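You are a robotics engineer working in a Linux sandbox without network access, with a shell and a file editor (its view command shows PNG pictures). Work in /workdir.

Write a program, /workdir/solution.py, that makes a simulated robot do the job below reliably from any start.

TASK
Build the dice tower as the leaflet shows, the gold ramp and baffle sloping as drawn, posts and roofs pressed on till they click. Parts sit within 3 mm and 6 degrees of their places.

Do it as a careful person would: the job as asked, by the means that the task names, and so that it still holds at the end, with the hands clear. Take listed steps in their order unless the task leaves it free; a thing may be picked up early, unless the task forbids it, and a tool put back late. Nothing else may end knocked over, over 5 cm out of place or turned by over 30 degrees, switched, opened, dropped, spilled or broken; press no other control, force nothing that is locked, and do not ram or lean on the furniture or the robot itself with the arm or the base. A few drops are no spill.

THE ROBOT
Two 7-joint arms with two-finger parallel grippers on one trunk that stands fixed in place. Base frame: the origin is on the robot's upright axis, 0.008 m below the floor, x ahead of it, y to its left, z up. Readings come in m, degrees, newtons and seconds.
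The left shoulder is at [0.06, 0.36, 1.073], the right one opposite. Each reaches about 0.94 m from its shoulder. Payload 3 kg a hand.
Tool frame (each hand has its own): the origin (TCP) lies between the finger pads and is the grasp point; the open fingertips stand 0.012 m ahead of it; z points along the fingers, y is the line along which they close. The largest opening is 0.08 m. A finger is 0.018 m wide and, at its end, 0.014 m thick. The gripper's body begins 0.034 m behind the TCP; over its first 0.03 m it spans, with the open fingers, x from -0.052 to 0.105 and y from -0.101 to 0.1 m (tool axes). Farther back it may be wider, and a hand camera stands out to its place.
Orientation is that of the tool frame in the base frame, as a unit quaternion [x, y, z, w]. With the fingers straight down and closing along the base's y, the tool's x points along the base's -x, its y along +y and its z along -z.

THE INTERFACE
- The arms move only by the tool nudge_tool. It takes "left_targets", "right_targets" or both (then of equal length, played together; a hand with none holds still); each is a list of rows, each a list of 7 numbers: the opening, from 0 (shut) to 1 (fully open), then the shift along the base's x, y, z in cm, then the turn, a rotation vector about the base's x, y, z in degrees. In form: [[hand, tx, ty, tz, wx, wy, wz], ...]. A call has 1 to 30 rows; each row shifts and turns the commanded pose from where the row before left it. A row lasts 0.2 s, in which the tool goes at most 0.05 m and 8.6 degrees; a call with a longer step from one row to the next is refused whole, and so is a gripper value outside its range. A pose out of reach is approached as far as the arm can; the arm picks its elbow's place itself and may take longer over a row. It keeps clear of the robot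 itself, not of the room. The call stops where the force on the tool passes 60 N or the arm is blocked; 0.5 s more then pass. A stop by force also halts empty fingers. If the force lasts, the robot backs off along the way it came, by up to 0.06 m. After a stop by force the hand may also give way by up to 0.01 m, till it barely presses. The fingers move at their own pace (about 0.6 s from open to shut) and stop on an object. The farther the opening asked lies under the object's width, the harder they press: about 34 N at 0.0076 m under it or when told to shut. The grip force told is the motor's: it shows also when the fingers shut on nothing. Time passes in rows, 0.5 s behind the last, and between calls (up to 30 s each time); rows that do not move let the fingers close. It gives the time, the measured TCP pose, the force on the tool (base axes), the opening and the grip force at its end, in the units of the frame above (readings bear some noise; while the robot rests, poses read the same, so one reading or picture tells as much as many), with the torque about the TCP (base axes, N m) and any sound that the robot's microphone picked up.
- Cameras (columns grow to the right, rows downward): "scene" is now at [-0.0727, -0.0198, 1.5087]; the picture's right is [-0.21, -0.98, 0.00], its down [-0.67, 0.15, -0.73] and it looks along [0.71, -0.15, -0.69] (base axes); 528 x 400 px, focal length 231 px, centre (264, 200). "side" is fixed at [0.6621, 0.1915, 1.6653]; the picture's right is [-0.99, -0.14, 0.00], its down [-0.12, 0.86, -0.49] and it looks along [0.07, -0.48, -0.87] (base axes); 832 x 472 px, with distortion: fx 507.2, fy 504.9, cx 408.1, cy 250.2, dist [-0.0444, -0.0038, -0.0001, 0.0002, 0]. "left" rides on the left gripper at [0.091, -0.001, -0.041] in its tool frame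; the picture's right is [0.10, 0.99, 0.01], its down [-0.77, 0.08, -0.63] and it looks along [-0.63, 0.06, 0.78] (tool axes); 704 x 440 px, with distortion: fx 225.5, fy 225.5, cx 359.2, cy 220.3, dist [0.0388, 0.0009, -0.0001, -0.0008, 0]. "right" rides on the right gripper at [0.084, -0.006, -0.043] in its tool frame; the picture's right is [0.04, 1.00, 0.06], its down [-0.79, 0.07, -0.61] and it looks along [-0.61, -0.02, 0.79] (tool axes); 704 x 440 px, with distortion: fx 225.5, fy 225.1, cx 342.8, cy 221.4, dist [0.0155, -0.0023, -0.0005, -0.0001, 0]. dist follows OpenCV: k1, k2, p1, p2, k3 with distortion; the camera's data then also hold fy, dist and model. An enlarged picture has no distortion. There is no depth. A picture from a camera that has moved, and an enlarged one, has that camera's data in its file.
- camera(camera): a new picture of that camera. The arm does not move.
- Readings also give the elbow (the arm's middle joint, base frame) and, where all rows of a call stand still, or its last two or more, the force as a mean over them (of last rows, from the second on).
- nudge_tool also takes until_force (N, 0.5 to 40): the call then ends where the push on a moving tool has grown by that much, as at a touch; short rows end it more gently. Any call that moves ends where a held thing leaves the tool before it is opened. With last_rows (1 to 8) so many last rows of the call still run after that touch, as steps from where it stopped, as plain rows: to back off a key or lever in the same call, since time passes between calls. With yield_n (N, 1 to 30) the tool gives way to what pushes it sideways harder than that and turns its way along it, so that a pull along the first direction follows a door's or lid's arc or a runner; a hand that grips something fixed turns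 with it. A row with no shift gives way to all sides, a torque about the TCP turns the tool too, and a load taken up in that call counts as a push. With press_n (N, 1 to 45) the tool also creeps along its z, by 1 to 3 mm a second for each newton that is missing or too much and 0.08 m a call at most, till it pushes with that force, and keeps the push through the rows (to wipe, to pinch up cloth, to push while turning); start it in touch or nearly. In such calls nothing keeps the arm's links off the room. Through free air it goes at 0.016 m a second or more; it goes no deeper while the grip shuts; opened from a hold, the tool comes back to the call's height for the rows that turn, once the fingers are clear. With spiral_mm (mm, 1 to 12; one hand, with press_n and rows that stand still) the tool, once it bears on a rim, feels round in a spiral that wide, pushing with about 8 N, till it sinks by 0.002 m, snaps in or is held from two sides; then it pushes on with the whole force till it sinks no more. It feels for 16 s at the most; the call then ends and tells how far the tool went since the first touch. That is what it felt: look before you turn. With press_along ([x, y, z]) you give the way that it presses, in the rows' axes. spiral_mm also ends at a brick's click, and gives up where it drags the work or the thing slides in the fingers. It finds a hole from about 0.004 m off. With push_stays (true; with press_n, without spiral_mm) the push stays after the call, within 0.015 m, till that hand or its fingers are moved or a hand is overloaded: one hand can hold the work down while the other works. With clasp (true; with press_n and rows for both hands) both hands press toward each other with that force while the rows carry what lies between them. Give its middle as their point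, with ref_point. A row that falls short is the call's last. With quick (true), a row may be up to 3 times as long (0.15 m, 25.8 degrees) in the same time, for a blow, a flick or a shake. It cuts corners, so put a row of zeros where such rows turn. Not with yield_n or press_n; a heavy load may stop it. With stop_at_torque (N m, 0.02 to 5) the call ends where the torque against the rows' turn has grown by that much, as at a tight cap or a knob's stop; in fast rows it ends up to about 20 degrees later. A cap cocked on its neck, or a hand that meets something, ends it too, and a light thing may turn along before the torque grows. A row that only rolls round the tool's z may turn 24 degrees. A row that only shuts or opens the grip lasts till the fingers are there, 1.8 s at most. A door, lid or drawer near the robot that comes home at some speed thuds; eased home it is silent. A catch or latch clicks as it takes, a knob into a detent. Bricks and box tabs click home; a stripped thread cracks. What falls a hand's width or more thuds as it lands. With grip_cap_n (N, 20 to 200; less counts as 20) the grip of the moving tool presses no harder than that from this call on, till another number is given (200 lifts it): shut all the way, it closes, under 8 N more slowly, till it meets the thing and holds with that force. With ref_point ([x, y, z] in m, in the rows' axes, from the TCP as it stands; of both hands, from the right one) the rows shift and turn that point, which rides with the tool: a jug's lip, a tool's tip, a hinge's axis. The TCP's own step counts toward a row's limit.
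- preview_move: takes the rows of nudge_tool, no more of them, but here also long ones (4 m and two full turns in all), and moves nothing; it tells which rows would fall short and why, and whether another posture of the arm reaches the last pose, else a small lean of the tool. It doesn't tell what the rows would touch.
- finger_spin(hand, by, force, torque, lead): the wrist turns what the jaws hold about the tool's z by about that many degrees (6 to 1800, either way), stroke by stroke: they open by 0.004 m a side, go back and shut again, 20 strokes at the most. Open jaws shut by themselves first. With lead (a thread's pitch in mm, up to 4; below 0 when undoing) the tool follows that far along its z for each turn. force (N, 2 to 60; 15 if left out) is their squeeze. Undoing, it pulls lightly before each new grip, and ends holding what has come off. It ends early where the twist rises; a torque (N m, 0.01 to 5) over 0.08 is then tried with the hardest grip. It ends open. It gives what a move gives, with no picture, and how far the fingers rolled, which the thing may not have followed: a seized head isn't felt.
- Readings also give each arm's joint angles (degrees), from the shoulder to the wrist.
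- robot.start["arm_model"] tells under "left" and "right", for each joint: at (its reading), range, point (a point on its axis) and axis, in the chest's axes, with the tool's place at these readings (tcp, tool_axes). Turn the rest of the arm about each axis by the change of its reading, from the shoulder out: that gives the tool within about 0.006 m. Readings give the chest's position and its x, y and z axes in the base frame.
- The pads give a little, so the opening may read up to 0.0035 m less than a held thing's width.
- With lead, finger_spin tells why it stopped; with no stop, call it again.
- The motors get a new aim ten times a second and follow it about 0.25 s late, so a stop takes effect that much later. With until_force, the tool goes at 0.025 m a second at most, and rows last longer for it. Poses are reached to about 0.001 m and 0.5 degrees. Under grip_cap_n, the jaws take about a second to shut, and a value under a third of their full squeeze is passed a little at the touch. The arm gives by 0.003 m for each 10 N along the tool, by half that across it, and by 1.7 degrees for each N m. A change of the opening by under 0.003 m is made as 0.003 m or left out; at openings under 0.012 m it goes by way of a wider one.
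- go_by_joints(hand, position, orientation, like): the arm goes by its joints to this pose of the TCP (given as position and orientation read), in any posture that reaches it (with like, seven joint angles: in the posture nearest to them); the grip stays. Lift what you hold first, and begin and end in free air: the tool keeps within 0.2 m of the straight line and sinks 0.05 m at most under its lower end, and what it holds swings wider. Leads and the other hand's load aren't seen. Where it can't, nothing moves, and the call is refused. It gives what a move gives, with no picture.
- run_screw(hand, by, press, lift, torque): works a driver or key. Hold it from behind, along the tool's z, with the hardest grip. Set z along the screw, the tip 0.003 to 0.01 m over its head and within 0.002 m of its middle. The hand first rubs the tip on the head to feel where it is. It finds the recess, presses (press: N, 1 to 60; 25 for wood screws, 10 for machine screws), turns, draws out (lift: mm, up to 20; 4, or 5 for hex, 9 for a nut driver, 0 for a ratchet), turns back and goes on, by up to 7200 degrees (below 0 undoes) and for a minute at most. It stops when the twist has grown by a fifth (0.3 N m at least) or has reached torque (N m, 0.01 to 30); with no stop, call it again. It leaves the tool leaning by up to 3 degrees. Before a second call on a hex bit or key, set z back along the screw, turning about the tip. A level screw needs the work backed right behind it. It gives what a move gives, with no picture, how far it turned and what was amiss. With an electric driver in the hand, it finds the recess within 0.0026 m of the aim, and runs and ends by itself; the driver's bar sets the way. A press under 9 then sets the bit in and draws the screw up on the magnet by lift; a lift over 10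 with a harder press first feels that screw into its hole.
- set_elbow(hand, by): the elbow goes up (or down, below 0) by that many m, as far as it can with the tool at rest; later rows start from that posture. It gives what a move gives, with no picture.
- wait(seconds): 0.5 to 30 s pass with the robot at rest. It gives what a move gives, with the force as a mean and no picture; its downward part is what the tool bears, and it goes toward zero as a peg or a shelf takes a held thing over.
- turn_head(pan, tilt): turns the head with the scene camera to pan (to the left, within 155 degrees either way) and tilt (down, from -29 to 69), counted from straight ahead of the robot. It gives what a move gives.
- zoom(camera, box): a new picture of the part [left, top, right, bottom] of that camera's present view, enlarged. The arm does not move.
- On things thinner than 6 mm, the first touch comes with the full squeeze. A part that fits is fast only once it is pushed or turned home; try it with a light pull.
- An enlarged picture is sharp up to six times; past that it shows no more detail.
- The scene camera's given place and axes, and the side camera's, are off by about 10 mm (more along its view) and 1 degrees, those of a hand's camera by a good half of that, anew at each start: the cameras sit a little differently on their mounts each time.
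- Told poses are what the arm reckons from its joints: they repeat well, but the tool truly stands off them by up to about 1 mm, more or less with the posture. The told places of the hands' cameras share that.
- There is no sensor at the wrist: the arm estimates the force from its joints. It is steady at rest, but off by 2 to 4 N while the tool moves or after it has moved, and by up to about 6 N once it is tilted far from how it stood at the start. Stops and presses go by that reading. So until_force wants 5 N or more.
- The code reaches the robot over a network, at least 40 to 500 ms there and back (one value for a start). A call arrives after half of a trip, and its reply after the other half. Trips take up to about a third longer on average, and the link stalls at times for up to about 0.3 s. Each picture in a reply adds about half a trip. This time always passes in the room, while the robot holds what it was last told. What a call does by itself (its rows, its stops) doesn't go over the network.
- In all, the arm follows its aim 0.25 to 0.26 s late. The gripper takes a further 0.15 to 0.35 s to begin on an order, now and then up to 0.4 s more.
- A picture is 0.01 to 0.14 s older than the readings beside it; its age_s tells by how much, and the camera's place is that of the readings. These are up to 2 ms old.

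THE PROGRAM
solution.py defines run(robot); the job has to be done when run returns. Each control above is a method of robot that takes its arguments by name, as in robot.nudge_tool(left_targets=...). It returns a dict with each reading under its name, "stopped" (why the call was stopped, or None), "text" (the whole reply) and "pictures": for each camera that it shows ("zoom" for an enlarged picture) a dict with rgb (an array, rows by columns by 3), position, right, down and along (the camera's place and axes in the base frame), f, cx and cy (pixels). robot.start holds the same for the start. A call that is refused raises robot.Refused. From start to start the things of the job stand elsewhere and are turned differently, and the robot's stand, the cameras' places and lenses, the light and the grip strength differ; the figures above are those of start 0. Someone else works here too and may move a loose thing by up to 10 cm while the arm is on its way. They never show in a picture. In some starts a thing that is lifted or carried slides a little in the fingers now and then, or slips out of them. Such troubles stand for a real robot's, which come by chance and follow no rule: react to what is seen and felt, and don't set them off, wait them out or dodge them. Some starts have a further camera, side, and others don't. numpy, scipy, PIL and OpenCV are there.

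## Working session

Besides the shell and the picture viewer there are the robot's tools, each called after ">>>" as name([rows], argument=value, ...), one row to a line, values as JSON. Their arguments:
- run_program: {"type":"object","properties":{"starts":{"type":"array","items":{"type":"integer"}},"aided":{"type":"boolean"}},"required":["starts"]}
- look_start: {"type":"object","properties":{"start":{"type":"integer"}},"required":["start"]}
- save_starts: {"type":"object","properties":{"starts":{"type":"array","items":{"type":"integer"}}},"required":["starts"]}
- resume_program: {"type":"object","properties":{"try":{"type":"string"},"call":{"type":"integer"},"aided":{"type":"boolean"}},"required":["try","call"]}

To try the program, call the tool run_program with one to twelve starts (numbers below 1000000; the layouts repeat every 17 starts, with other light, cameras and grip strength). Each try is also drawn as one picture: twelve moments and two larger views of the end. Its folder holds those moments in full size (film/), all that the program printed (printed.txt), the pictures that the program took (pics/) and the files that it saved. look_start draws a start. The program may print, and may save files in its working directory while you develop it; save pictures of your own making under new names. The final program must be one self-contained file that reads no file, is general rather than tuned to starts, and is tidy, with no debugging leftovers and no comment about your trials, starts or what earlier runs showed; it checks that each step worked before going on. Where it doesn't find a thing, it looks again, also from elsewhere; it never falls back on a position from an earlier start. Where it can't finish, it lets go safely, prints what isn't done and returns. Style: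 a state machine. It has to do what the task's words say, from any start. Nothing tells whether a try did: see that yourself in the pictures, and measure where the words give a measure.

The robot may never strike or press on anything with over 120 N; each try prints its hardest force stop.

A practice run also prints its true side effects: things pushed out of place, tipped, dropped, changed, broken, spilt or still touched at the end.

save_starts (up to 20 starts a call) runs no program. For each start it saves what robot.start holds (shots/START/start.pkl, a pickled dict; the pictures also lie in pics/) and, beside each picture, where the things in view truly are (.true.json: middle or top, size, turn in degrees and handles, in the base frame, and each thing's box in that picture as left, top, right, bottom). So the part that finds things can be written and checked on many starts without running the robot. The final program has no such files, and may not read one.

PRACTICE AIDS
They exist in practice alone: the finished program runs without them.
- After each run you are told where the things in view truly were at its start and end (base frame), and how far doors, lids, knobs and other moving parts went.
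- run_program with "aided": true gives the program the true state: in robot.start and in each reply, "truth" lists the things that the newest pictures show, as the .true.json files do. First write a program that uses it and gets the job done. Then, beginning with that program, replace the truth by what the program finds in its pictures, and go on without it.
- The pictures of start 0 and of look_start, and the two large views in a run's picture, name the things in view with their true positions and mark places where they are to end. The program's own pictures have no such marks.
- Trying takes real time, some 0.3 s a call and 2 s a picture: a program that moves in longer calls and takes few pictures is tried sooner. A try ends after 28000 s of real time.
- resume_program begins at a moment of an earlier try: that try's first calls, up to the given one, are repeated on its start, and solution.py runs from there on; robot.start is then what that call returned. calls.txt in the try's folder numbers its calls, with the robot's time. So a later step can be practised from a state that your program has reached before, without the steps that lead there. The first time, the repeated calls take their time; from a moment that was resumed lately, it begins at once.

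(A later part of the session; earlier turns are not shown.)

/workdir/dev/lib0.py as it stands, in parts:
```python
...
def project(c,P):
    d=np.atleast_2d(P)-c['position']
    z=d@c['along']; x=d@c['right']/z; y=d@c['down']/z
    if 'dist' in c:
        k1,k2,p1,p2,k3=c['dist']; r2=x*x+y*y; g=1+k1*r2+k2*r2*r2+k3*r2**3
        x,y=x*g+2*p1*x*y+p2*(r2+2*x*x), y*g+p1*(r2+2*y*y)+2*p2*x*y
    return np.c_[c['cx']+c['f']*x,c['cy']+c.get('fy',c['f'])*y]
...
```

View /workdir/v/a.png

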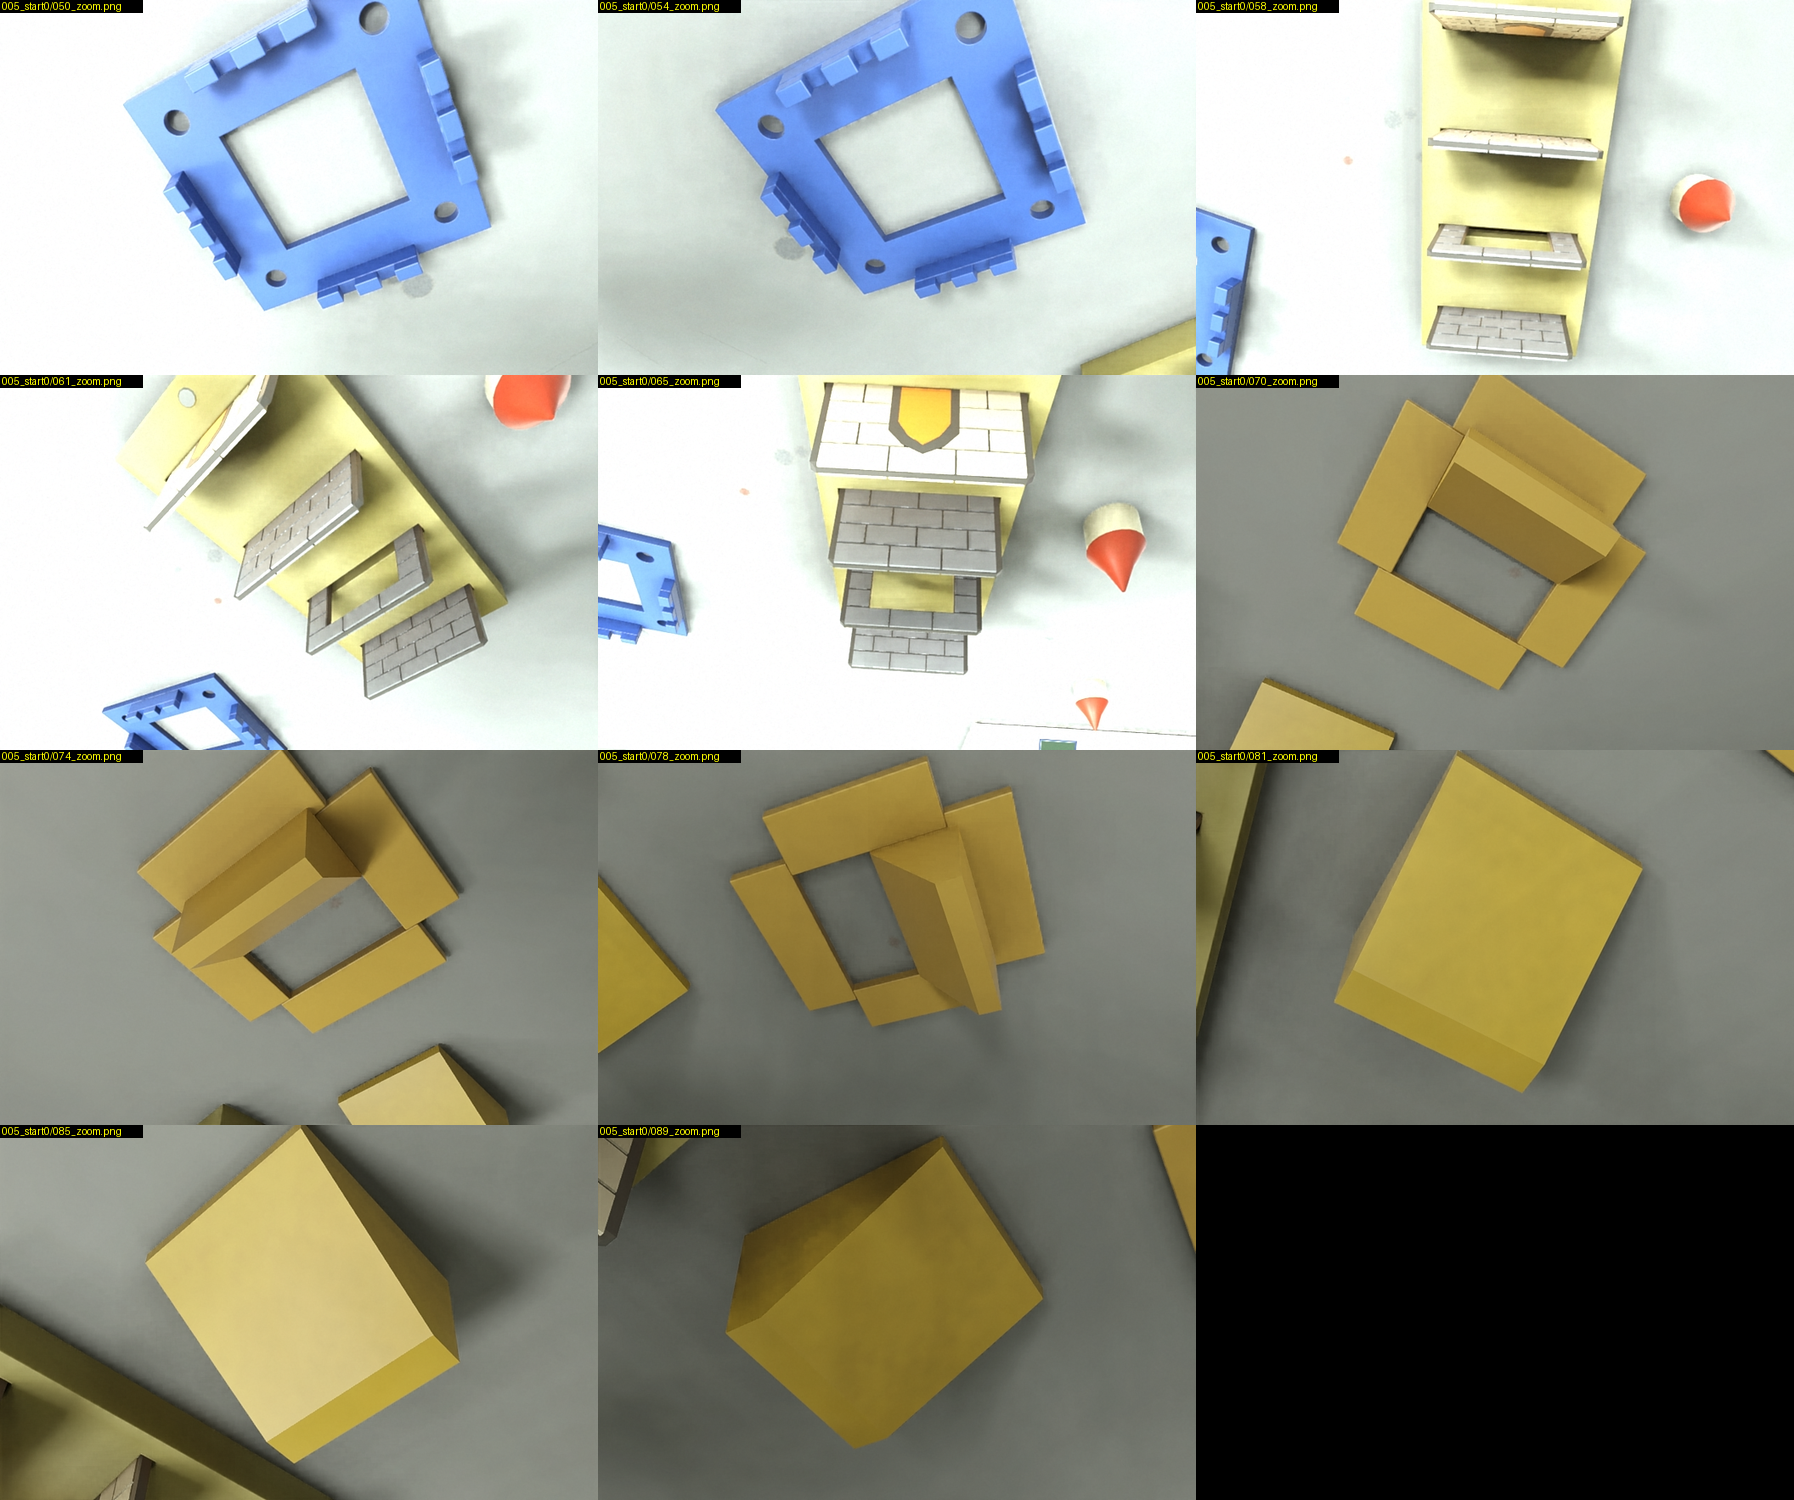

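View /workdir/v/b.png

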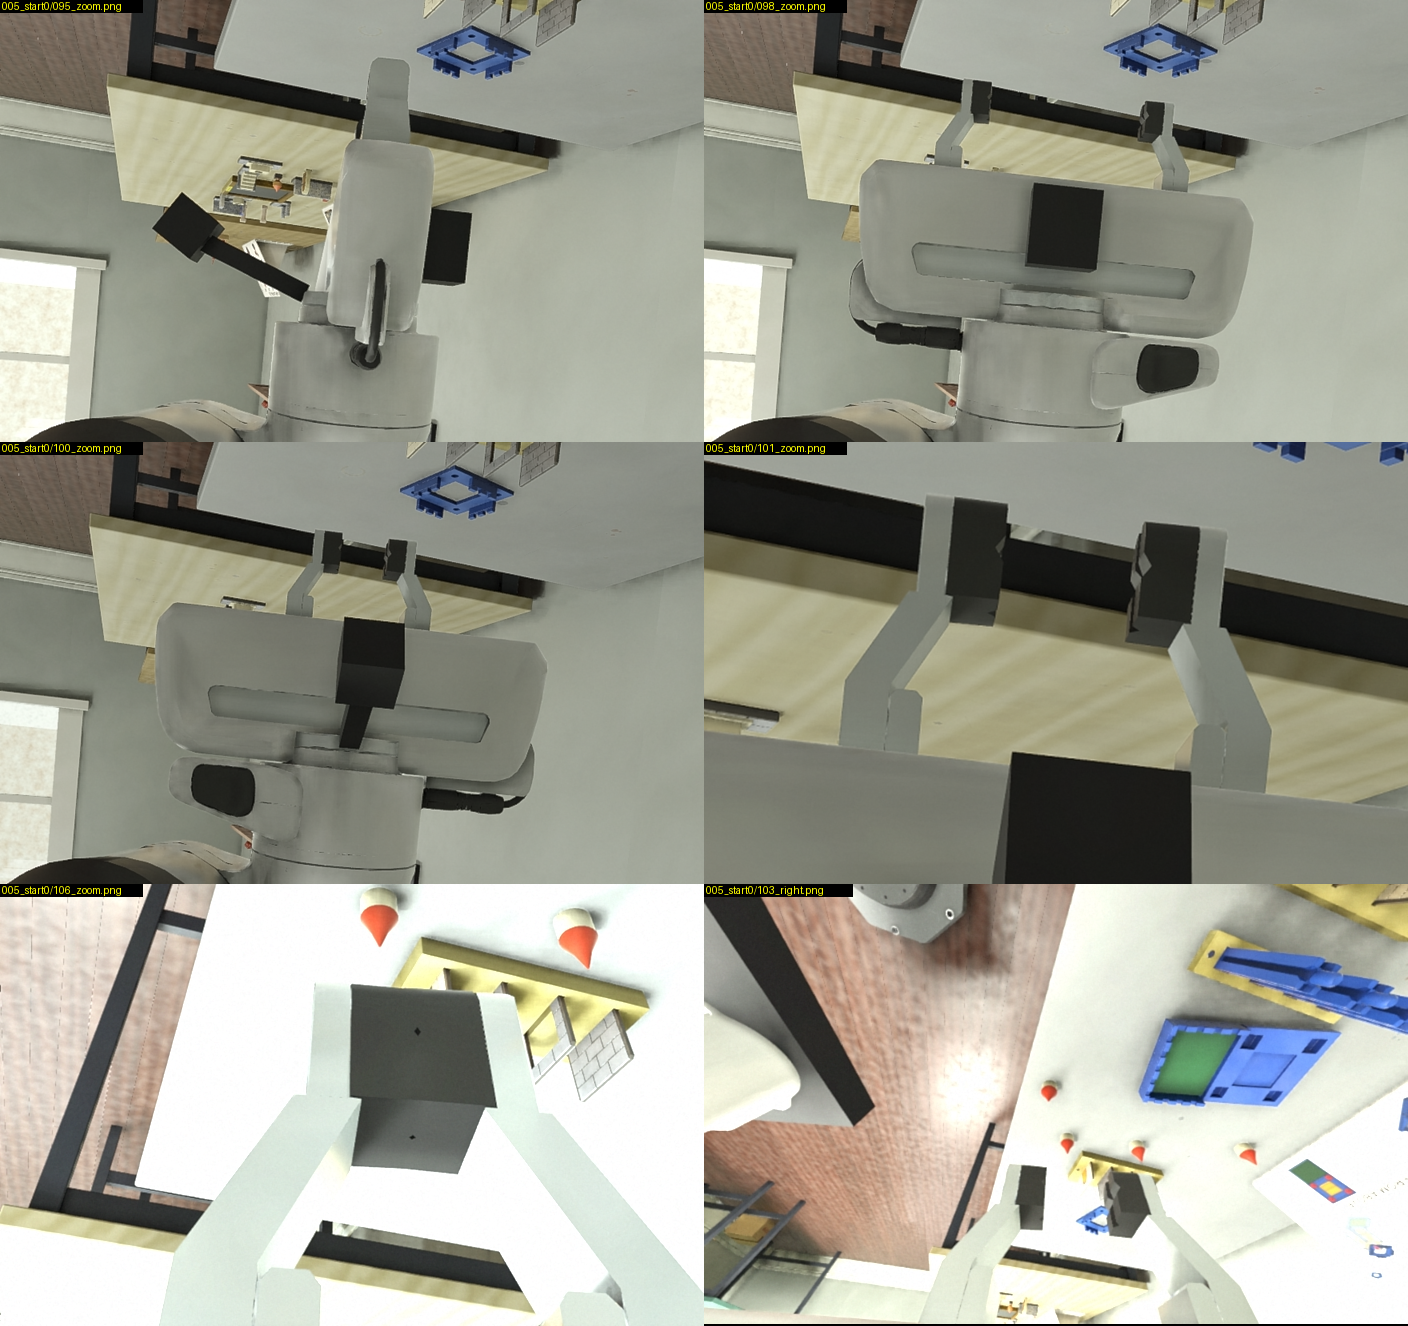

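```bash
cd /workdir && mkdir -p src && cat > src/10_geometry.py <<'E'
import itertools

import cv2
import numpy as np
from scipy.spatial import ConvexHull
from scipy.spatial.transform import Rotation

# Lengths are in millimetres and angles in degrees. A pose is a 4 x 4 matrix.


# ---------------------------------------------------------------- geometry

def shift(x=0.0, y=0.0, z=0.0):
    pose = np.eye(4)
    pose[:3, 3] = x, y, z
    return pose


def turn(x=0.0, y=0.0, z=0.0):
    """The pose that turns by this rotation vector."""
    pose = np.eye(4)
    pose[:3, :3] = cv2.Rodrigues(np.radians([float(x), float(y), float(z)]))[0]
    return pose


def inverse(pose):
    return np.linalg.inv(pose)


def carry(pose, points):
    return np.asarray(points, float) @ pose[:3, :3].T + pose[:3, 3]


def place_of(pose):
    return pose[:3, 3].copy()


def yaw_of(pose):
    return float(np.degrees(np.arctan2(pose[1, 0], pose[0, 0])))


def tilt_of(pose):
    return float(np.degrees(np.arccos(np.clip(pose[2, 2], -1, 1))))


def turn_between(a, b):
    """The rotation vector, in base axes, that takes pose a to pose b."""
    return Rotation.from_matrix(b[:3, :3] @ a[:3, :3].T).as_rotvec(degrees=True)


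def length(vectors):
    return np.linalg.norm(vectors, axis=-1)


def unit(vectors):
    return vectors / np.maximum(length(vectors), 1e-12)[..., None]


def wrap(angle, period=360.0):
    return (angle + period / 2) % period - period / 2


def box(x0, x1, y0, y1, z0, z1):
    return np.array(list(itertools.product((x0, x1), (y0, y1), (z0, z1))), float)


def ring(radius, z, x=0.0, y=0.0, sides=24):
    angles = np.arange(sides) * 2 * np.pi / sides
    return np.c_[x + radius * np.cos(angles), y + radius * np.sin(angles), np.full(sides, z)]


def four_ways(solids):
    return [carry(turn(z=90 * k), solid) for k in range(4) for solid in solids]


def outline(corners, closed=True):
    corners = np.asarray(corners, float)
    return list(zip(corners, np.roll(corners, -1, axis=0)))[:None if closed else -1]


class Shape:
    """A union of convex solids, with points along the edges that a camera can see."""

    def __init__(self, solids, marks=(), scale=1.0, spacing=1.5):
        self.solids = [np.asarray(solid, float) * scale for solid in solids]
        self.corners = np.vstack(self.solids)
        self.middle = (self.corners.min(0) + self.corners.max(0)) / 2
        self.radius = length(self.corners - self.middle).max()
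        hulls = [ConvexHull(solid) for solid in self.solids]
        self.planes = [np.unique(hull.equations.round(6), axis=0) for hull in hulls]
        rows = []
        for hull in hulls:
            for face, neighbours in enumerate(hull.neighbors):
                for corner, other in enumerate(neighbours):
                    one, two = hull.equations[face, :3], hull.equations[other, :3]
                    if other > face and one @ two < 0.9999:
                        a, b = hull.points[np.delete(hull.simplices[face], corner)]
                        rows += self._along(a, b, one, two, spacing)
        rows = np.array(rows)
        filled = self._filled_around(rows[:, 0], rows[:, 1], rows[:, 2])
        smooth = (rows[:, 2] * rows[:, 3]).sum(1) > 0.94
        real = np.where(smooth, filled < 0.56, (abs(filled - 0.5) > 0.04) & (filled < 0.9))
        rows, smooth, filled = rows[real], smooth[real], filled[real]
        drawn = [row for a, b in marks
                 for row in self._along(a * scale, b * scale, np.zeros(3), np.zeros(3), spacing)]
        rows = np.concatenate([rows, np.reshape(drawn, (-1, 4, 3))])
        self.points, self.tangents, self.face_a, self.face_b = rows.transpose(1, 0, 2)
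        self.smooth = np.r_[smooth, np.zeros(len(drawn), bool)]
        self.hollow = np.r_[filled > 0.56, np.zeros(len(drawn), bool)]
        self.drawn = np.arange(len(rows)) >= len(smooth)

    @staticmethod
    def _along(a, b, face_a, face_b, spacing):
        count = max(1, int(round(length(b - a) / spacing)))
        return [(a + (b - a) * (k + 0.5) / count, unit(b - a), face_a, face_b) for k in range(count)]

    def _filled_around(self, points, tangents, normals):
        """The share of a small circle round each edge point that lies in the shape."""
        angles = (np.arange(36) + 0.5)[:, None, None] * np.pi / 18
        circle = points + 0.1 * (np.cos(angles) * normals + np.sin(angles) * np.cross(tangents, normals))
        return (self.distance(circle.reshape(-1, 3)) < 0).reshape(36, -1).mean(0)

    def distance(self, points):
        """How far each point is outside the shape at least; below zero inside."""
        return np.min([(points @ planes[:, :3].T + planes[:, 3]).max(1) for planes in self.planes], axis=0)

    def hides(self, points, eye, grow):
        """Which points the shape, grown by so much, hides from the eye."""
        hidden = np.zeros(len(points), bool)
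        rays = unit(points - eye)
        reach = length(points - eye)
        near = np.flatnonzero(length(np.cross(rays, self.middle - eye)) < self.radius + 2 * abs(grow))
        for planes in self.planes if len(near) else ():
            rate = rays[near] @ planes[:, :3].T
            rate[abs(rate) < 1e-9] = 1e-9
            meet = (grow - planes[:, 3] - planes[:, :3] @ eye) / rate
            enter = np.where(rate < 0, meet, 0).max(1)
            leave = np.where(rate > 0, meet, np.inf).min(1)
            hidden[near] |= (enter < leave) & (enter < reach[near] - 0.2)
        return hidden
E
cat > dev/tools.py <<'E'
import json,glob,sys,os,pickle
import numpy as np, cv2
from PIL import Image
def load_src(upto=99):
    g={}
    for f in sorted(glob.glob('/workdir/src/*.py')):
        if int(os.path.basename(f)[:2])<=upto: exec(compile(open(f).read(),f,'exec'),g)
    return g
def load_pic(path):
    path=path.replace('.png','')
    c=json.load(open(path+'.json'))
    c={k:(np.array(v) if isinstance(v,list) else v) for k,v in c.items()}
    c['rgb']=np.array(Image.open(path+'.png').convert('RGB'))
    return c
def told(c):
    T=np.eye(4); R=np.c_[c['right'],c['down'],c['along']]; u,_,v=np.linalg.svd(R); T[:3,:3]=u@v; T[:3,3]=c['position']*1000
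    return T
def proj(c,T,P):
    q=(np.asarray(P,float)-T[:3,3])@T[:3,:3]
    return np.stack([c['cx']-.5+c['f']*q[...,0]/q[...,2],c['cy']-.5+c.get('fy',c['f'])*q[...,1]/q[...,2]],-1)
def rect(c,T,F,x0,x1,y0,y1,k=5,grid=10):
    xs=np.arange(x0,x1,1/k); ys=np.arange(y1,y0,-1/k)
    X,Y=np.meshgrid(xs,ys); P=np.stack([X,Y,0*X],-1)@F[:3,:3].T+F[:3,3]
    uv=proj(c,T,P).astype(np.float32)
    im=cv2.remap(c['rgb'],uv[...,0],uv[...,1],cv2.INTER_CUBIC)
    if grid:
        o=im.copy()
        for x in np.arange(np.ceil(x0/grid)*grid,x1,grid):
            u=int(round((x-x0)*k)); cv2.line(o,(u,0),(u,im.shape[0]),(255,0,0),1); cv2.putText(im,'%g'%x,(u+1,10),0,.35,(200,0,0));cv2.putText(o,'%g'%x,(u+1,10),0,.35,(200,0,0))
        for y in np.arange(np.ceil(y0/grid)*grid,y1,grid):
            v=int(round((y1-y)*k)); cv2.line(o,(0,v),(im.shape[1],v),(255,0,0),1); cv2.putText(im,'%g'%y,(0,v-1),0,.35,(200,0,0));cv2.putText(o,'%g'%y,(0,v-1),0,.35,(200,0,0))
        im=cv2.addWeighted(im,.7,o,.3,0)
    return im
def tile(ims,cols,path=None):
    h=max(i.shape[0] for i in ims); w=max(i.shape[1] for i in ims)
    W=np.zeros((h*((len(ims)+cols-1)//cols),w*cols,3),np.uint8)
    for k,i in enumerate(ims): W[k//cols*h:k//cols*h+i.shape[0],k%cols*w:k%cols*w+i.shape[1]]=i
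    if path: Image.fromarray(W).save(path)
    return W
E
cat runs/005_start0/pics/008_zoom.json; cat > dev/ba.py <<'E'
# hand-clicked corners -> first hand-eye estimate and rough sizes
import sys; sys.path.insert(0,'/workdir/dev')
from tools import *
globals().update(load_src(10))
from scipy.optimize import least_squares
names=['005','008','012','016','020','024','028']
pics=[load_pic(f'runs/005_start0/pics/{n}_zoom') for n in names]
# plinth far corners (right, left), pocket corners (front right, front left, back left, back right) in the 0.9 montage
cl=[[(228,320),(410,334),(277,199),(377,207),(366,293),(277,286)],
[(851,342),(1046,357),(909,200),(1007,207),(998,306),(908,299)],
[(1390,202),(1527,335),(1551,157),(1610,222),(1535,280),(1472,216)],
[(371,741),(527,629),(305,628),(376,561),(446,630),(373,684)],
[(870,683),(1042,695),(913,596),(1009,603),(999,666),(915,660)],
[(1398,467),(1433,690),(1578,532),(1581,634),(1479,635),(1466,534)],
[(476,1110),(542,893),(336,1033),(352,932),(464,951),(440,1049)]]
cl=np.array(cl,float)
for i in range(7): cl[i]-= (i%3*633,i//3*396)
cl=(cl+.5)/.9-.5
def res(p):
    D=shift(*p[:3])@turn(*p[3:6]); F=shift(*p[6:9])@turn(z=p[9])
    a,b,c,d=p[10:]
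    P=carry(F,[(a,-b,0),(a,b,0),(-c,-d,0),(-c,d,0),(c,d,0),(c,-d,0)])
    return np.r_[np.concatenate([(proj(c_,told(c_)@D,P)-u).ravel() for c_,u in zip(pics,cl)]),p[:3]/5,p[3:6]/.5]
r=least_squares(res,[0,0,0,0,0,0,812,-309,760,0,55,55,27,25])
print(r.x.round(2),np.sqrt(np.mean(r.fun**2)))
p=r.x; D=shift(*p[:3])@turn(*p[3:6]); F=shift(*p[6:9])@turn(z=p[9])
pickle.dump((D,F),open('dev/ba.pkl','wb'))
tile([rect(pics[i],told(pics[i])@D,F,-160,70,-70,70,4) for i in (5,6)]+[rect(pics[3],told(pics[3])@D,F@shift(0,-50,0)@turn(x=90),-160,70,-40,40,4),rect(pics[2],told(pics[2])@D,F@shift(0,50,0)@turn(x=90),-160,70,-40,40,4)],2,'v/a.png')
E
python3 dev/ba.py
```

```text
{"position": [0.7301, -0.3002, 1.0147], "right": [-0.0552, 0.9976, -0.0416], "down": [0.9203, 0.067, 0.3856], "along": [0.3874, -0.0171, -0.9218], "f": 561.9, "cx": 352.6, "cy": 337.7, "age_s": 0.052}[-6.6200e+00  4.4000e+00  4.5100e+00  1.2000e-01  1.9000e-01 -2.7000e-01
  8.1367e+02 -3.0917e+02  7.6276e+02 -1.6000e-01  5.4780e+01  5.4390e+01
  2.6520e+01  2.4510e+01] 1.5492383287272211
```

View /workdir/v/a.png

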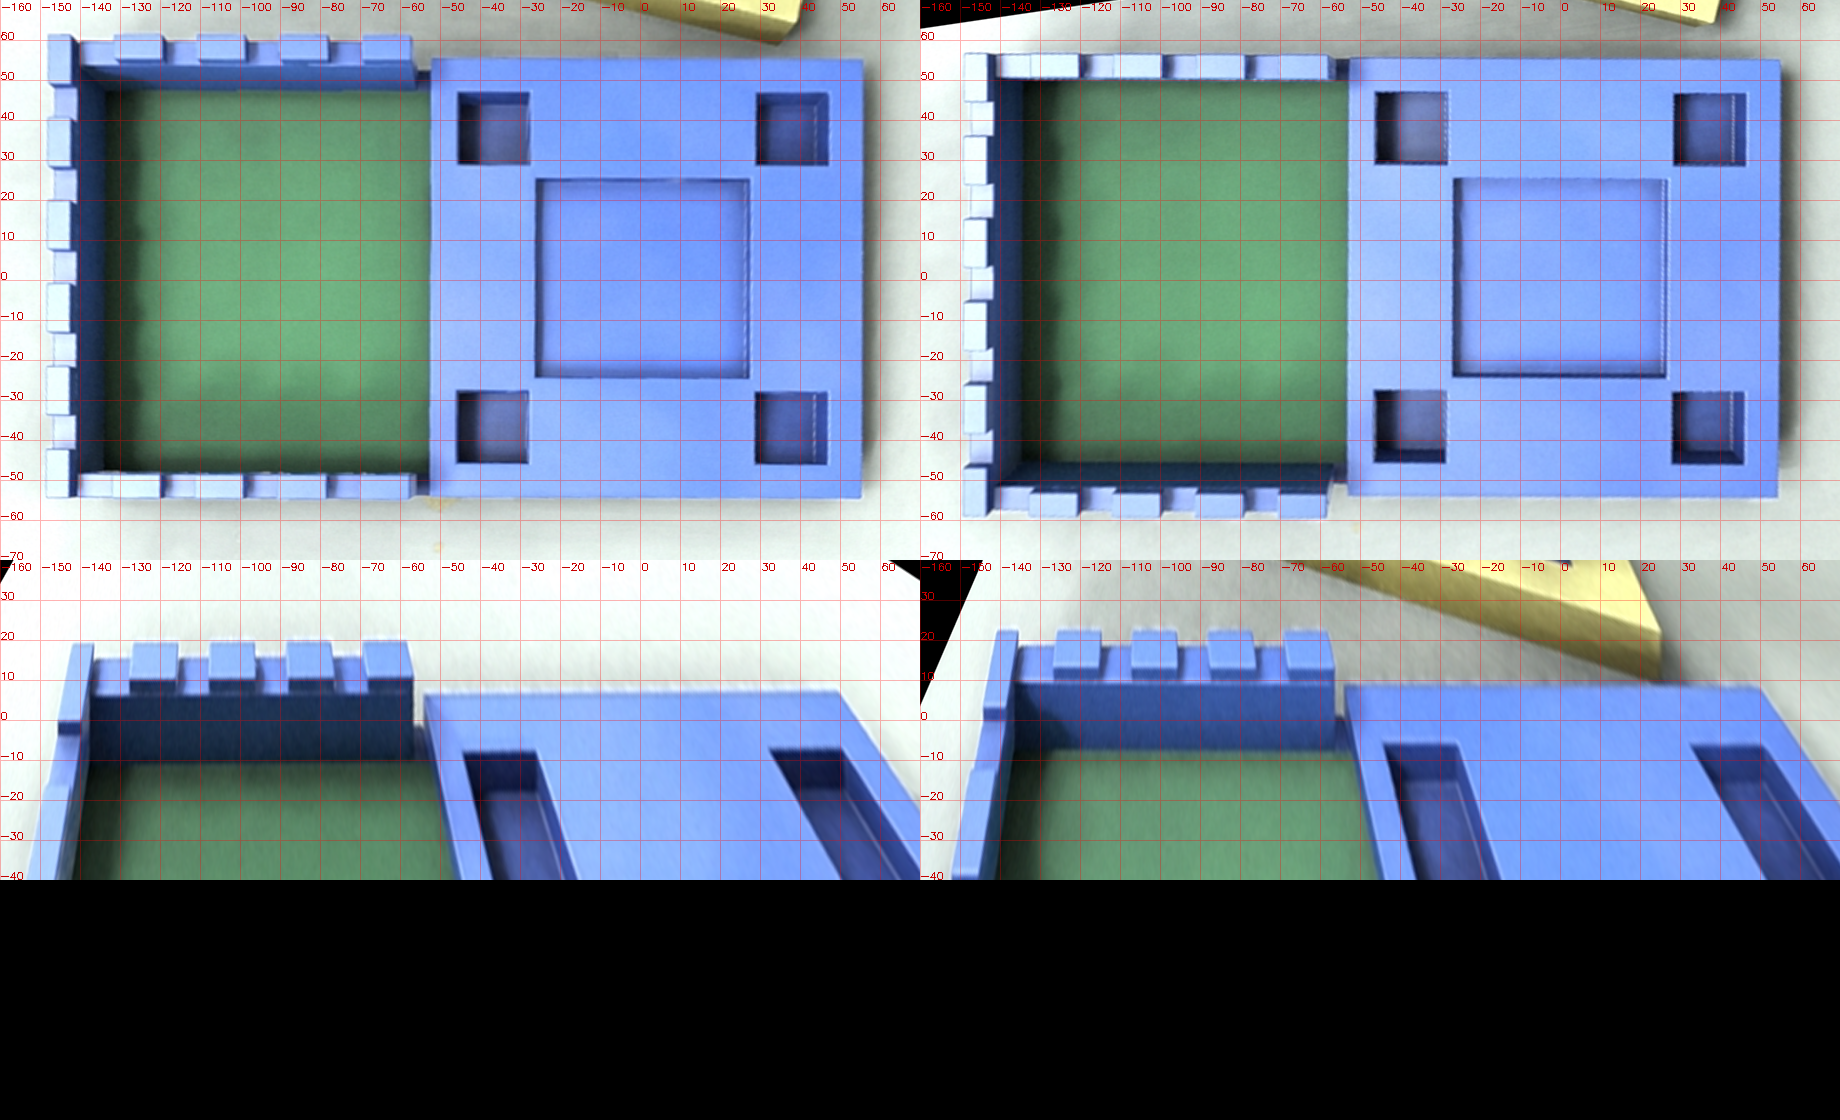

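```bash
cd /workdir && cat > dev/lib1.py <<'E'
import time, pickle
DOWN=turn(y=180)
def tool(p,yaw=0,pitch=0): return shift(*p)@turn(z=yaw)@turn(y=-pitch)@DOWN
def toldcam(c):
    T=np.eye(4); R=np.c_[c['right'],c['down'],c['along']]; u,_,v=np.linalg.svd(R); T[:3,:3]=u@v; T[:3,3]=c['position']*1000
    return T
class H:
    def __init__(s,robot,h):
        s.r=robot; s.h=h; s.last=robot.start; s.op=s.last[h+'_width']*1000
        s.cmd=s.read()
        s.c=robot.start.get('pictures',{}).get(h) or robot.camera(camera=h)['pictures'][h]
        s.mount=inverse(s.cmd)@toldcam(s.c); s.log=[]
    def read(s):
        T=np.eye(4); T[:3,3]=np.array(s.last[s.h+'_position'])*1000; T[:3,:3]=Rotation.from_quat(s.last[s.h+'_orientation']).as_matrix(); return T
    def say(s,tag=''):
        L=s.last; h=s.h
        extra=[l for l in L['text'].split('\n') if not l.startswith(('clock','left_','right_','chest','head','left joints','right joints'))]
        print(tag,h,'t',L['clock'],'p',place_of(s.read()).round(1),'err',(place_of(s.read())-place_of(s.cmd)).round(1),turn_between(s.cmd,s.read()).round(1),'F',L[h+'_contact_force'],'w',L[h+'_width'],L[h+'_grasp_force'],L['stopped'] or '',extra or '')
    def go(s,T=None,op=None,step=40,rest=1,tag='',**kw):
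        T=s.cmd if T is None else T
        if op is not None: s.op=op
        d=place_of(T)-place_of(s.cmd); w=turn_between(s.cmd,T)
        n=int(max(1,np.ceil(length(d)/step),np.ceil(length(w)/8)))
        o=min(1,s.op/80)
        rows=[[o,*(d/10/n),*(w/n)]]*n+[[o,0,0,0,0,0,0]]*rest
        for i in range(0,len(rows),30):
            s.last=s.r.nudge_tool(**{s.h+'_targets':[[float(v) for v in r] for r in rows[i:i+30]]},**kw)
            if s.last['stopped']: break
        s.cmd=T; s.say(tag)
        if s.last['stopped'] or 'press_n' in kw or length(place_of(s.read())-place_of(T))>3: s.cmd=s.read()
        return s.last
    def up(s,d,**kw): return s.go(shift(z=d)@s.cmd,**kw)
    def zoom(s,P,size,tag=''):
        q=carry(inverse(s.read()@s.mount),P); c=s.c
        u,v=c['cx']+c['f']*q[0]/q[2],c['cy']+c['f']*q[1]/q[2]
        hh=c['f']*size/q[2]/2; hw=hh*1.6
        try: r=s.r.zoom(camera=s.h,box=[float(b) for b in (u-hw,v-hh,u+hw,v+hh)])
        except s.r.Refused as e: print('refused',e); return
        p=r['pictures']['zoom']; p['tag']=tag; p['tool']=s.read(); p['width']=s.last[s.h+'_width']*1000; p['hand']=s.h;p['truth']=r.get('truth');p['joints']=s.last[s.h+'_joint angles']
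        s.log.append(p); return p
    def view(s,P,yaw,pitch,dist,size,tag='',off=12):
        T=tool((0,0,0),yaw,pitch)
        q=carry(T@s.mount,dist*np.array([0,-np.sin(np.radians(off)),np.cos(np.radians(off))]))
        s.go(shift(*(np.array(P)-q))@T,rest=4)
        return s.zoom(P,size,tag)
E
cat src/10_geometry.py dev/lib1.py > solution.py; cat >> solution.py <<'E'
def run(robot):
    L=H(robot,'left');R=H(robot,'right')
    L.go(tool([600,200,1050]))
    R.go(tool([700,-350,980]),rest=0)
    for i in range(3):
        R.last=robot.wait(seconds=.5); R.say('wait')
    for op in (80,40,10,0):
        R.go(op=op,rest=4); R.zoom(carry(R.read(),(0,0,-10)),75,'fingers')
    R.go(op=80)
    for yaw in (-100,-50,0,50,100,150,200):
        R.go(tool([740,-330,930],yaw),rest=4); R.zoom([769,-309,760],190,'court')
    for yaw,pitch in [(90,15),(0,20),(-90,10),(0,-25)]:
        R.view([769,-309,760],yaw,pitch,290,190,'court')
    for yaw,pitch in [(0,-20),(90,10),(180,0),(45,25),(-45,25)]:
        R.view([705,-192,865],yaw,pitch,140,45,'post')
    R.view([705,-192,815],80,25,200,150,'postfull')
    R.view([740,-470,760],0,-25,300,400,'roofs')
    print(R.log[-1]['truth'])
    for yaw,pitch in [(0,-20),(-90,10),(0,15),(90,0),(160,-10)]:
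        R.view([697,-770,755],yaw,pitch,200,150,'crown')
    for yaw,pitch in [(166,0),(76,10),(-14,-25),(-14,25),(-104,10)]:
        R.view([616,-551,785],yaw,pitch,170,75,'wall'); R.zoom([678,-566,770],190,'rack')
    R.view([699,-572,785],-14,0,170,75,'gate')
    for yaw,pitch in [(-90,10),(0,-20),(0,15),(90,10)]:
        R.view([580,-360,760],yaw,pitch,170,90,'roof')
    print(R.log[-1]['truth'])
    R.go(tool([500,-450,1050]))
    for yaw,pitch in [(0,-20),(-90,10),(0,15),(90,0),(170,0)]:
        L.view([705,52,755],yaw,pitch,210,130,'baffle'); L.zoom([793,-9,760],90,'ramp')
    for op in (80,40,10,0):
        L.go(op=op,rest=4); L.zoom(carry(L.read(),(0,0,-10)),75,'fingers')
    pickle.dump(R.log+L.log,open('log.pkl','wb'))
E
```

```text
(no output)
```

>>> run_program(starts=[17,34], aided=true)

```text
start 17: the program ran to its end; ended at 164 s after 109 calls; force stops 0; side effects: none; picture: runs/007_start17/film.png
truly, at the start (base frame, m): tower courtyard middle [0.769, -0.309, 0.762], turned -90.0 degrees; dice ramp middle [0.793, -0.009, 0.763], turned -112.0 degrees; gate wall middle [0.699, -0.572, 0.776], turned 76.0 degrees; window wall middle [0.616, -0.551, 0.776], turned -104.0 degrees; plain wall middle [0.658, -0.561, 0.776], turned -104.0 degrees; window wall middle [0.729, -0.095, 0.776], turned -104.0 degrees; plain wall middle [0.741, -0.582, 0.776], turned -104.0 degrees; window wall middle [0.771, -0.105, 0.776], turned 76.0 degrees; plain wall middle [0.854, -0.126, 0.776], turned -104.0 degrees; window wall middle [0.813, -0.115, 0.776], turned -104.0 degrees; dice baffle middle [0.705, 0.052, 0.762], turned -115.0 degrees; battlement crown middle [0.697, -0.77, 0.757], turned -121.0 degrees; grooved post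 middle [0.705, -0.192, 0.814], turned -104.0 degrees; grooved post middle [0.747, -0.202, 0.814], turned -104.0 degrees; grooved post middle [0.789, -0.212, 0.814], turned -104.0 degrees; grooved post middle [0.83, -0.223, 0.814], turned -104.0 degrees
truly, at the end (base frame, m): tower courtyard middle [0.769, -0.309, 0.762], turned -90.0 degrees; dice ramp middle [0.793, -0.009, 0.763], turned -112.0 degrees; gate wall middle [0.699, -0.572, 0.776], turned 76.0 degrees; window wall middle [0.616, -0.551, 0.776], turned -104.0 degrees; plain wall middle [0.658, -0.561, 0.776], turned -104.0 degrees; window wall middle [0.729, -0.095, 0.776], turned -104.0 degrees; plain wall middle [0.741, -0.582, 0.776], turned -104.0 degrees; window wall middle [0.771, -0.105, 0.776], turned 76.0 degrees; plain wall middle [0.854, -0.126, 0.776], turned -104.0 degrees; window wall middle [0.813, -0.115, 0.776], turned -104.0 degrees; dice baffle middle [0.705, 0.052, 0.762], turned -115.0 degrees; battlement crown middle [0.697, -0.77, 0.757], turned -121.0 degrees; grooved post middle [0.705, -0.192, 0.814], turned -104.0 degrees; grooved post middle [0.747, -0.202, 0.814], turned -104.0 degrees; grooved post middle [0.789, -0.212, 0.814], turned -104.0 degrees; grooved post middle [0.83, -0.223, 0.814], turned -104.0 degrees
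9], 'yaw': -115.0, 'tilt': 0, 'foot_top_z': [0.747, 0.777]}, {'name': 'battlement crown', 'centre': [0.697, -0.77, 0.757], 'size': [0.102, 0.102, 0.019], 'yaw': -121.0, 'tilt': 0, 'foot_top_z': [0.747, 0.766]}, {'name': 'grooved post', 'centre': [0.705, -0.192, 0.814], 'size': [0.018, 0.018, 0.126], 'yaw': -104.0, 'tilt': 0, 'foot_top_z': [0.751, 0.877]}, {'name': 'grooved post', 'centre': [0.747, -0.202, 0.814], 'size': [0.018, 0.018, 0.126], 'yaw': -104.0, 'tilt': 0, 'foot_top_z': [0.751, 0.877]}, {'name': 'grooved post', 'centre': [0.789, -0.212, 0.814], 'size': [0.018, 0.018, 0.126], 'yaw': -104.0, 'tilt': 0, 'foot_top_z': [0.751, 0.877]}, {'name': 'grooved post', 'centre': [0.83, -0.223, 0.814], 'size': [0.018, 0.018, 0.126], 'yaw': -104.0, 'tilt': 0, 'foot_top_z': [0.751, 0.877]}]
 right t 138.2 p [ 500.7 -449.5 1050.6] err [0.7 0.5 0.6] [-0.1  0.  -0.5] F [-0.2, 0.8, 1.8] w 0.0798 0.1  
 left t 140.9 p [745.6  75.1 911.7] err [-18.8  14.9  16.4] [-0.2 -2.2 -0.1] F [0.1, 0.6, 0.4] w 0.0801 0.1  ['left hand out of reach, approached as far as the arm can: row 7 (row 7: the arm is stretched; short by 0.029 m and 2.0 degrees)']
 left t 145.1 p [713.7  70.5 905.1] err [ 0.5 -0.2 -1.1] [-0.2 -0.2  0. ] F [-0.1, -0.2, 0.7] w 0.0801 0.1  
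 left t 149.2 p [674.   60.1 903.3] err [ 0.8 -0.1 -0.7] [ 0.   0.1 -0.1] F [0.7, -0.5, -1.1] w 0.0801 0.1  
 left t 153.3 p [697.7  59.6 907. ] err [ 0.9 -0.3 -0.2] [ 0.2  0.3 -0.1] F [-0.3, -0.1, 0.1] w 0.0801 0.0  
refused -5.731647667758935 is not a number from 0 to 440
 left t 155.5 p [697.1  52.4 907.1] err [ 1.3  7.1 -0.1] [ -0.   -0.1 -44.3] F [-0.5, -0.1, 0.1] w 0.0801 0.0  ['left hand out of reach, approached as far as the arm can: row 6 (row 6: joint 7 at its end (1 is at the shoulder); short by 0.001 m and 7.0 degrees)']
refused -100.46588021377406 is not a number from 0 to 440
 left t 157.4 p [697.2  53.4 907. ] err [ 0.1  1.  -0.1] [0.1 0.1 0. ] F [-0.4, -0.2, 0.0] w 0.0801 0.0  
refused 560.9910500817106 is not a number from 0 to 440
 left t 159.5 p [697.2  53.4 907. ] err [ 0.1  1.  -0.1] [0.1 0.1 0. ] F [-0.4, -0.2, 0.0] w 0.0399 0.0  
refused 560.9910500817106 is not a number from 0 to 440
 left t 161.6 p [697.2  53.5 907. ] err [ 0.1  1.1 -0.1] [0.1 0.1 0. ] F [-0.5, -0.1, 0.0] w 0.0101 0.1  
refused 560.9910500817103 is not a number from 0 to 440
 left t 163.7 p [697.2  53.5 907. ] err [ 0.1  1.1 -0.1] [0.1 0.1 0. ] F [-0.5, -0.1, 0.0] w 0.0 26.8  
refused 560.9910500817103 is not a number from 0 to 440

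start 34: the program ran to its end; ended at 175 s after 109 calls; force stops 0; side effects: none; picture: runs/007_start34/film.png
truly, at the start (base frame, m): tower courtyard middle [0.769, -0.309, 0.762], turned -90.0 degrees; dice ramp middle [0.793, -0.009, 0.763], turned -112.0 degrees; gate wall middle [0.699, -0.572, 0.776], turned 76.0 degrees; window wall middle [0.616, -0.551, 0.776], turned -104.0 degrees; plain wall middle [0.658, -0.561, 0.776], turned -104.0 degrees; window wall middle [0.729, -0.095, 0.776], turned -104.0 degrees; plain wall middle [0.741, -0.582, 0.776], turned -104.0 degrees; window wall middle [0.771, -0.105, 0.776], turned 76.0 degrees; plain wall middle [0.854, -0.126, 0.776], turned -104.0 degrees; window wall middle [0.813, -0.115, 0.776], turned -104.0 degrees; dice baffle middle [0.705, 0.052, 0.762], turned -115.0 degrees; battlement crown middle [0.697, -0.77, 0.757], turned -121.0 degrees; grooved post middle [0.705, -0.192, 0.814], turned -104.0 degrees; grooved post middle [0.747, -0.202, 0.814], turned -104.0 degrees; grooved post middle [0.789, -0.212, 0.814], turned -104.0 degrees; grooved post middle [0.83, -0.223, 0.814], turned -104.0 degrees
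truly, at the end (base frame, m): tower courtyard middle [0.769, -0.309, 0.762], turned -90.0 degrees; dice ramp middle [0.793, -0.009, 0.763], turned -112.0 degrees; gate wall middle [0.699, -0.572, 0.776], turned 76.0 degrees; window wall middle [0.616, -0.551, 0.776], turned -104.0 degrees; plain wall middle [0.658, -0.561, 0.776], turned -104.0 degrees; window wall middle [0.729, -0.095, 0.776], turned -104.0 degrees; plain wall middle [0.741, -0.582, 0.776], turned -104.0 degrees; window wall middle [0.771, -0.105, 0.776], turned 76.0 degrees; plain wall middle [0.854, -0.126, 0.776], turned -104.0 degrees; window wall middle [0.813, -0.115, 0.776], turned -104.0 degrees; dice baffle middle [0.705, 0.052, 0.762], turned -115.0 degrees; battlement crown middle [0.697, -0.77, 0.757], turned -121.0 degrees; grooved post middle [0.705, -0.192, 0.814], turned -104.0 degrees; grooved post middle [0.747, -0.202, 0.814], turned -104.0 degrees; grooved post middle [0.789, -0.212, 0.814], turned -104.0 degrees; grooved post middle [0.83, -0.223, 0.814], turned -104.0 degrees
fle', 'centre': [0.705, 0.052, 0.762], 'size': [0.084, 0.084, 0.029], 'yaw': -115.0, 'tilt': 0, 'foot_top_z': [0.747, 0.777]}, {'name': 'battlement crown', 'centre': [0.697, -0.77, 0.757], 'size': [0.102, 0.102, 0.019], 'yaw': -121.0, 'tilt': 0, 'foot_top_z': [0.747, 0.766]}, {'name': 'grooved post', 'centre': [0.705, -0.192, 0.814], 'size': [0.018, 0.018, 0.126], 'yaw': -104.0, 'tilt': 0, 'foot_top_z': [0.751, 0.877]}, {'name': 'grooved post', 'centre': [0.747, -0.202, 0.814], 'size': [0.018, 0.018, 0.126], 'yaw': -104.0, 'tilt': 0, 'foot_top_z': [0.751, 0.877]}, {'name': 'grooved post', 'centre': [0.789, -0.212, 0.814], 'size': [0.018, 0.018, 0.126], 'yaw': -104.0, 'tilt': 0, 'foot_top_z': [0.751, 0.877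]}, {'name': 'grooved post', 'centre': [0.83, -0.223, 0.814], 'size': [0.018, 0.018, 0.126], 'yaw': -104.0, 'tilt': 0, 'foot_top_z': [0.751, 0.877]}]
 right t 146.8 p [ 497.9 -447.8 1051. ] err [-2.1  2.2  1. ] [-0.1 -0.3 -0. ] F [-0.1, 0.1, -0.2] w 0.08 0.0  
 left t 149.4 p [733.9  50.7 903.5] err [-14.1  14.   13.2] [ 0.  -1.6  0. ] F [-1.5, 0.9, -2.0] w 0.08 0.0  ['left hand out of reach, approached as far as the arm can: row 7 (row 7: the arm is stretched; short by 0.024 m and 2.0 degrees)']
 left t 154.0 p [690.3  82.2 894.4] err [ 0.6 -0.2  0.7] [-0.2 -0.  -0. ] F [-0.3, -0.2, -1.2] w 0.08 0.0  
 left t 158.5 p [662.8  36.7 890.5] err [ 0.1 -0.   0. ] [-0.1 -0.4 -0.2] F [0.2, -1.4, -0.9] w 0.08 0.1  
 left t 162.9 p [719.5  45.8 896.9] err [-0.8 -0.4  0.1] [0.4 0.2 0.2] F [-0.1, -0.3, -2.9] w 0.08 0.2  
 left t 165.6 p [717.3  54.  896.5] err [  3.9 -12.   -0.3] [  0.    0.1 -45.4] F [-1.3, -0.5, -2.3] w 0.08 0.2  ['left hand out of reach, approached as far as the arm can: row 6 (row 6: joint 7 at its end (1 is at the shoulder); short by 0.002 m and 7.0 degrees)']
refused -64.27669413694426 is not a number from 0 to 440
 left t 167.8 p [717.5  54.8 896.4] err [ 0.2  0.8 -0.1] [ 0.  -0.   0.2] F [-1.2, -0.5, -2.4] w 0.08 0.0  
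refused 446.49176750110314 is not a number from 0 to 440
 left t 170.3 p [717.5  54.8 896.3] err [ 0.2  0.8 -0.2] [0. 0. 0.] F [-1.2, -0.6, -2.4] w 0.04 0.1  
refused 446.4917675011019 is not a number from 0 to 440
 left t 172.6 p [717.5  54.8 896.3] err [ 0.2  0.8 -0.2] [0. 0. 0.] F [-1.3, -0.5, -2.5] w 0.0099 0.0  
refused 446.4917675011019 is not a number from 0 to 440
 left t 174.9 p [717.5  54.8 896.3] err [ 0.2  0.8 -0.2] [0. 0. 0.] F [-1.3, -0.4, -2.5] w 0.0 32.9  
refused 446.4917675011019 is not a number from 0 to 440
```

```bash
cd /workdir; ls runs runs/006*; cut -c1-700 runs/006*/printed.txt | grep -n "wait\|short\|name\|t [0-9]\.\|stop" | head -20
```

```text
runs:
002_start0
003_start0
004_start0
005_start0
007_start17
007_start34ls: cannot access 'runs/006*': No such file or directory
cut: 'runs/006*/printed.txt': No such file or directory
```

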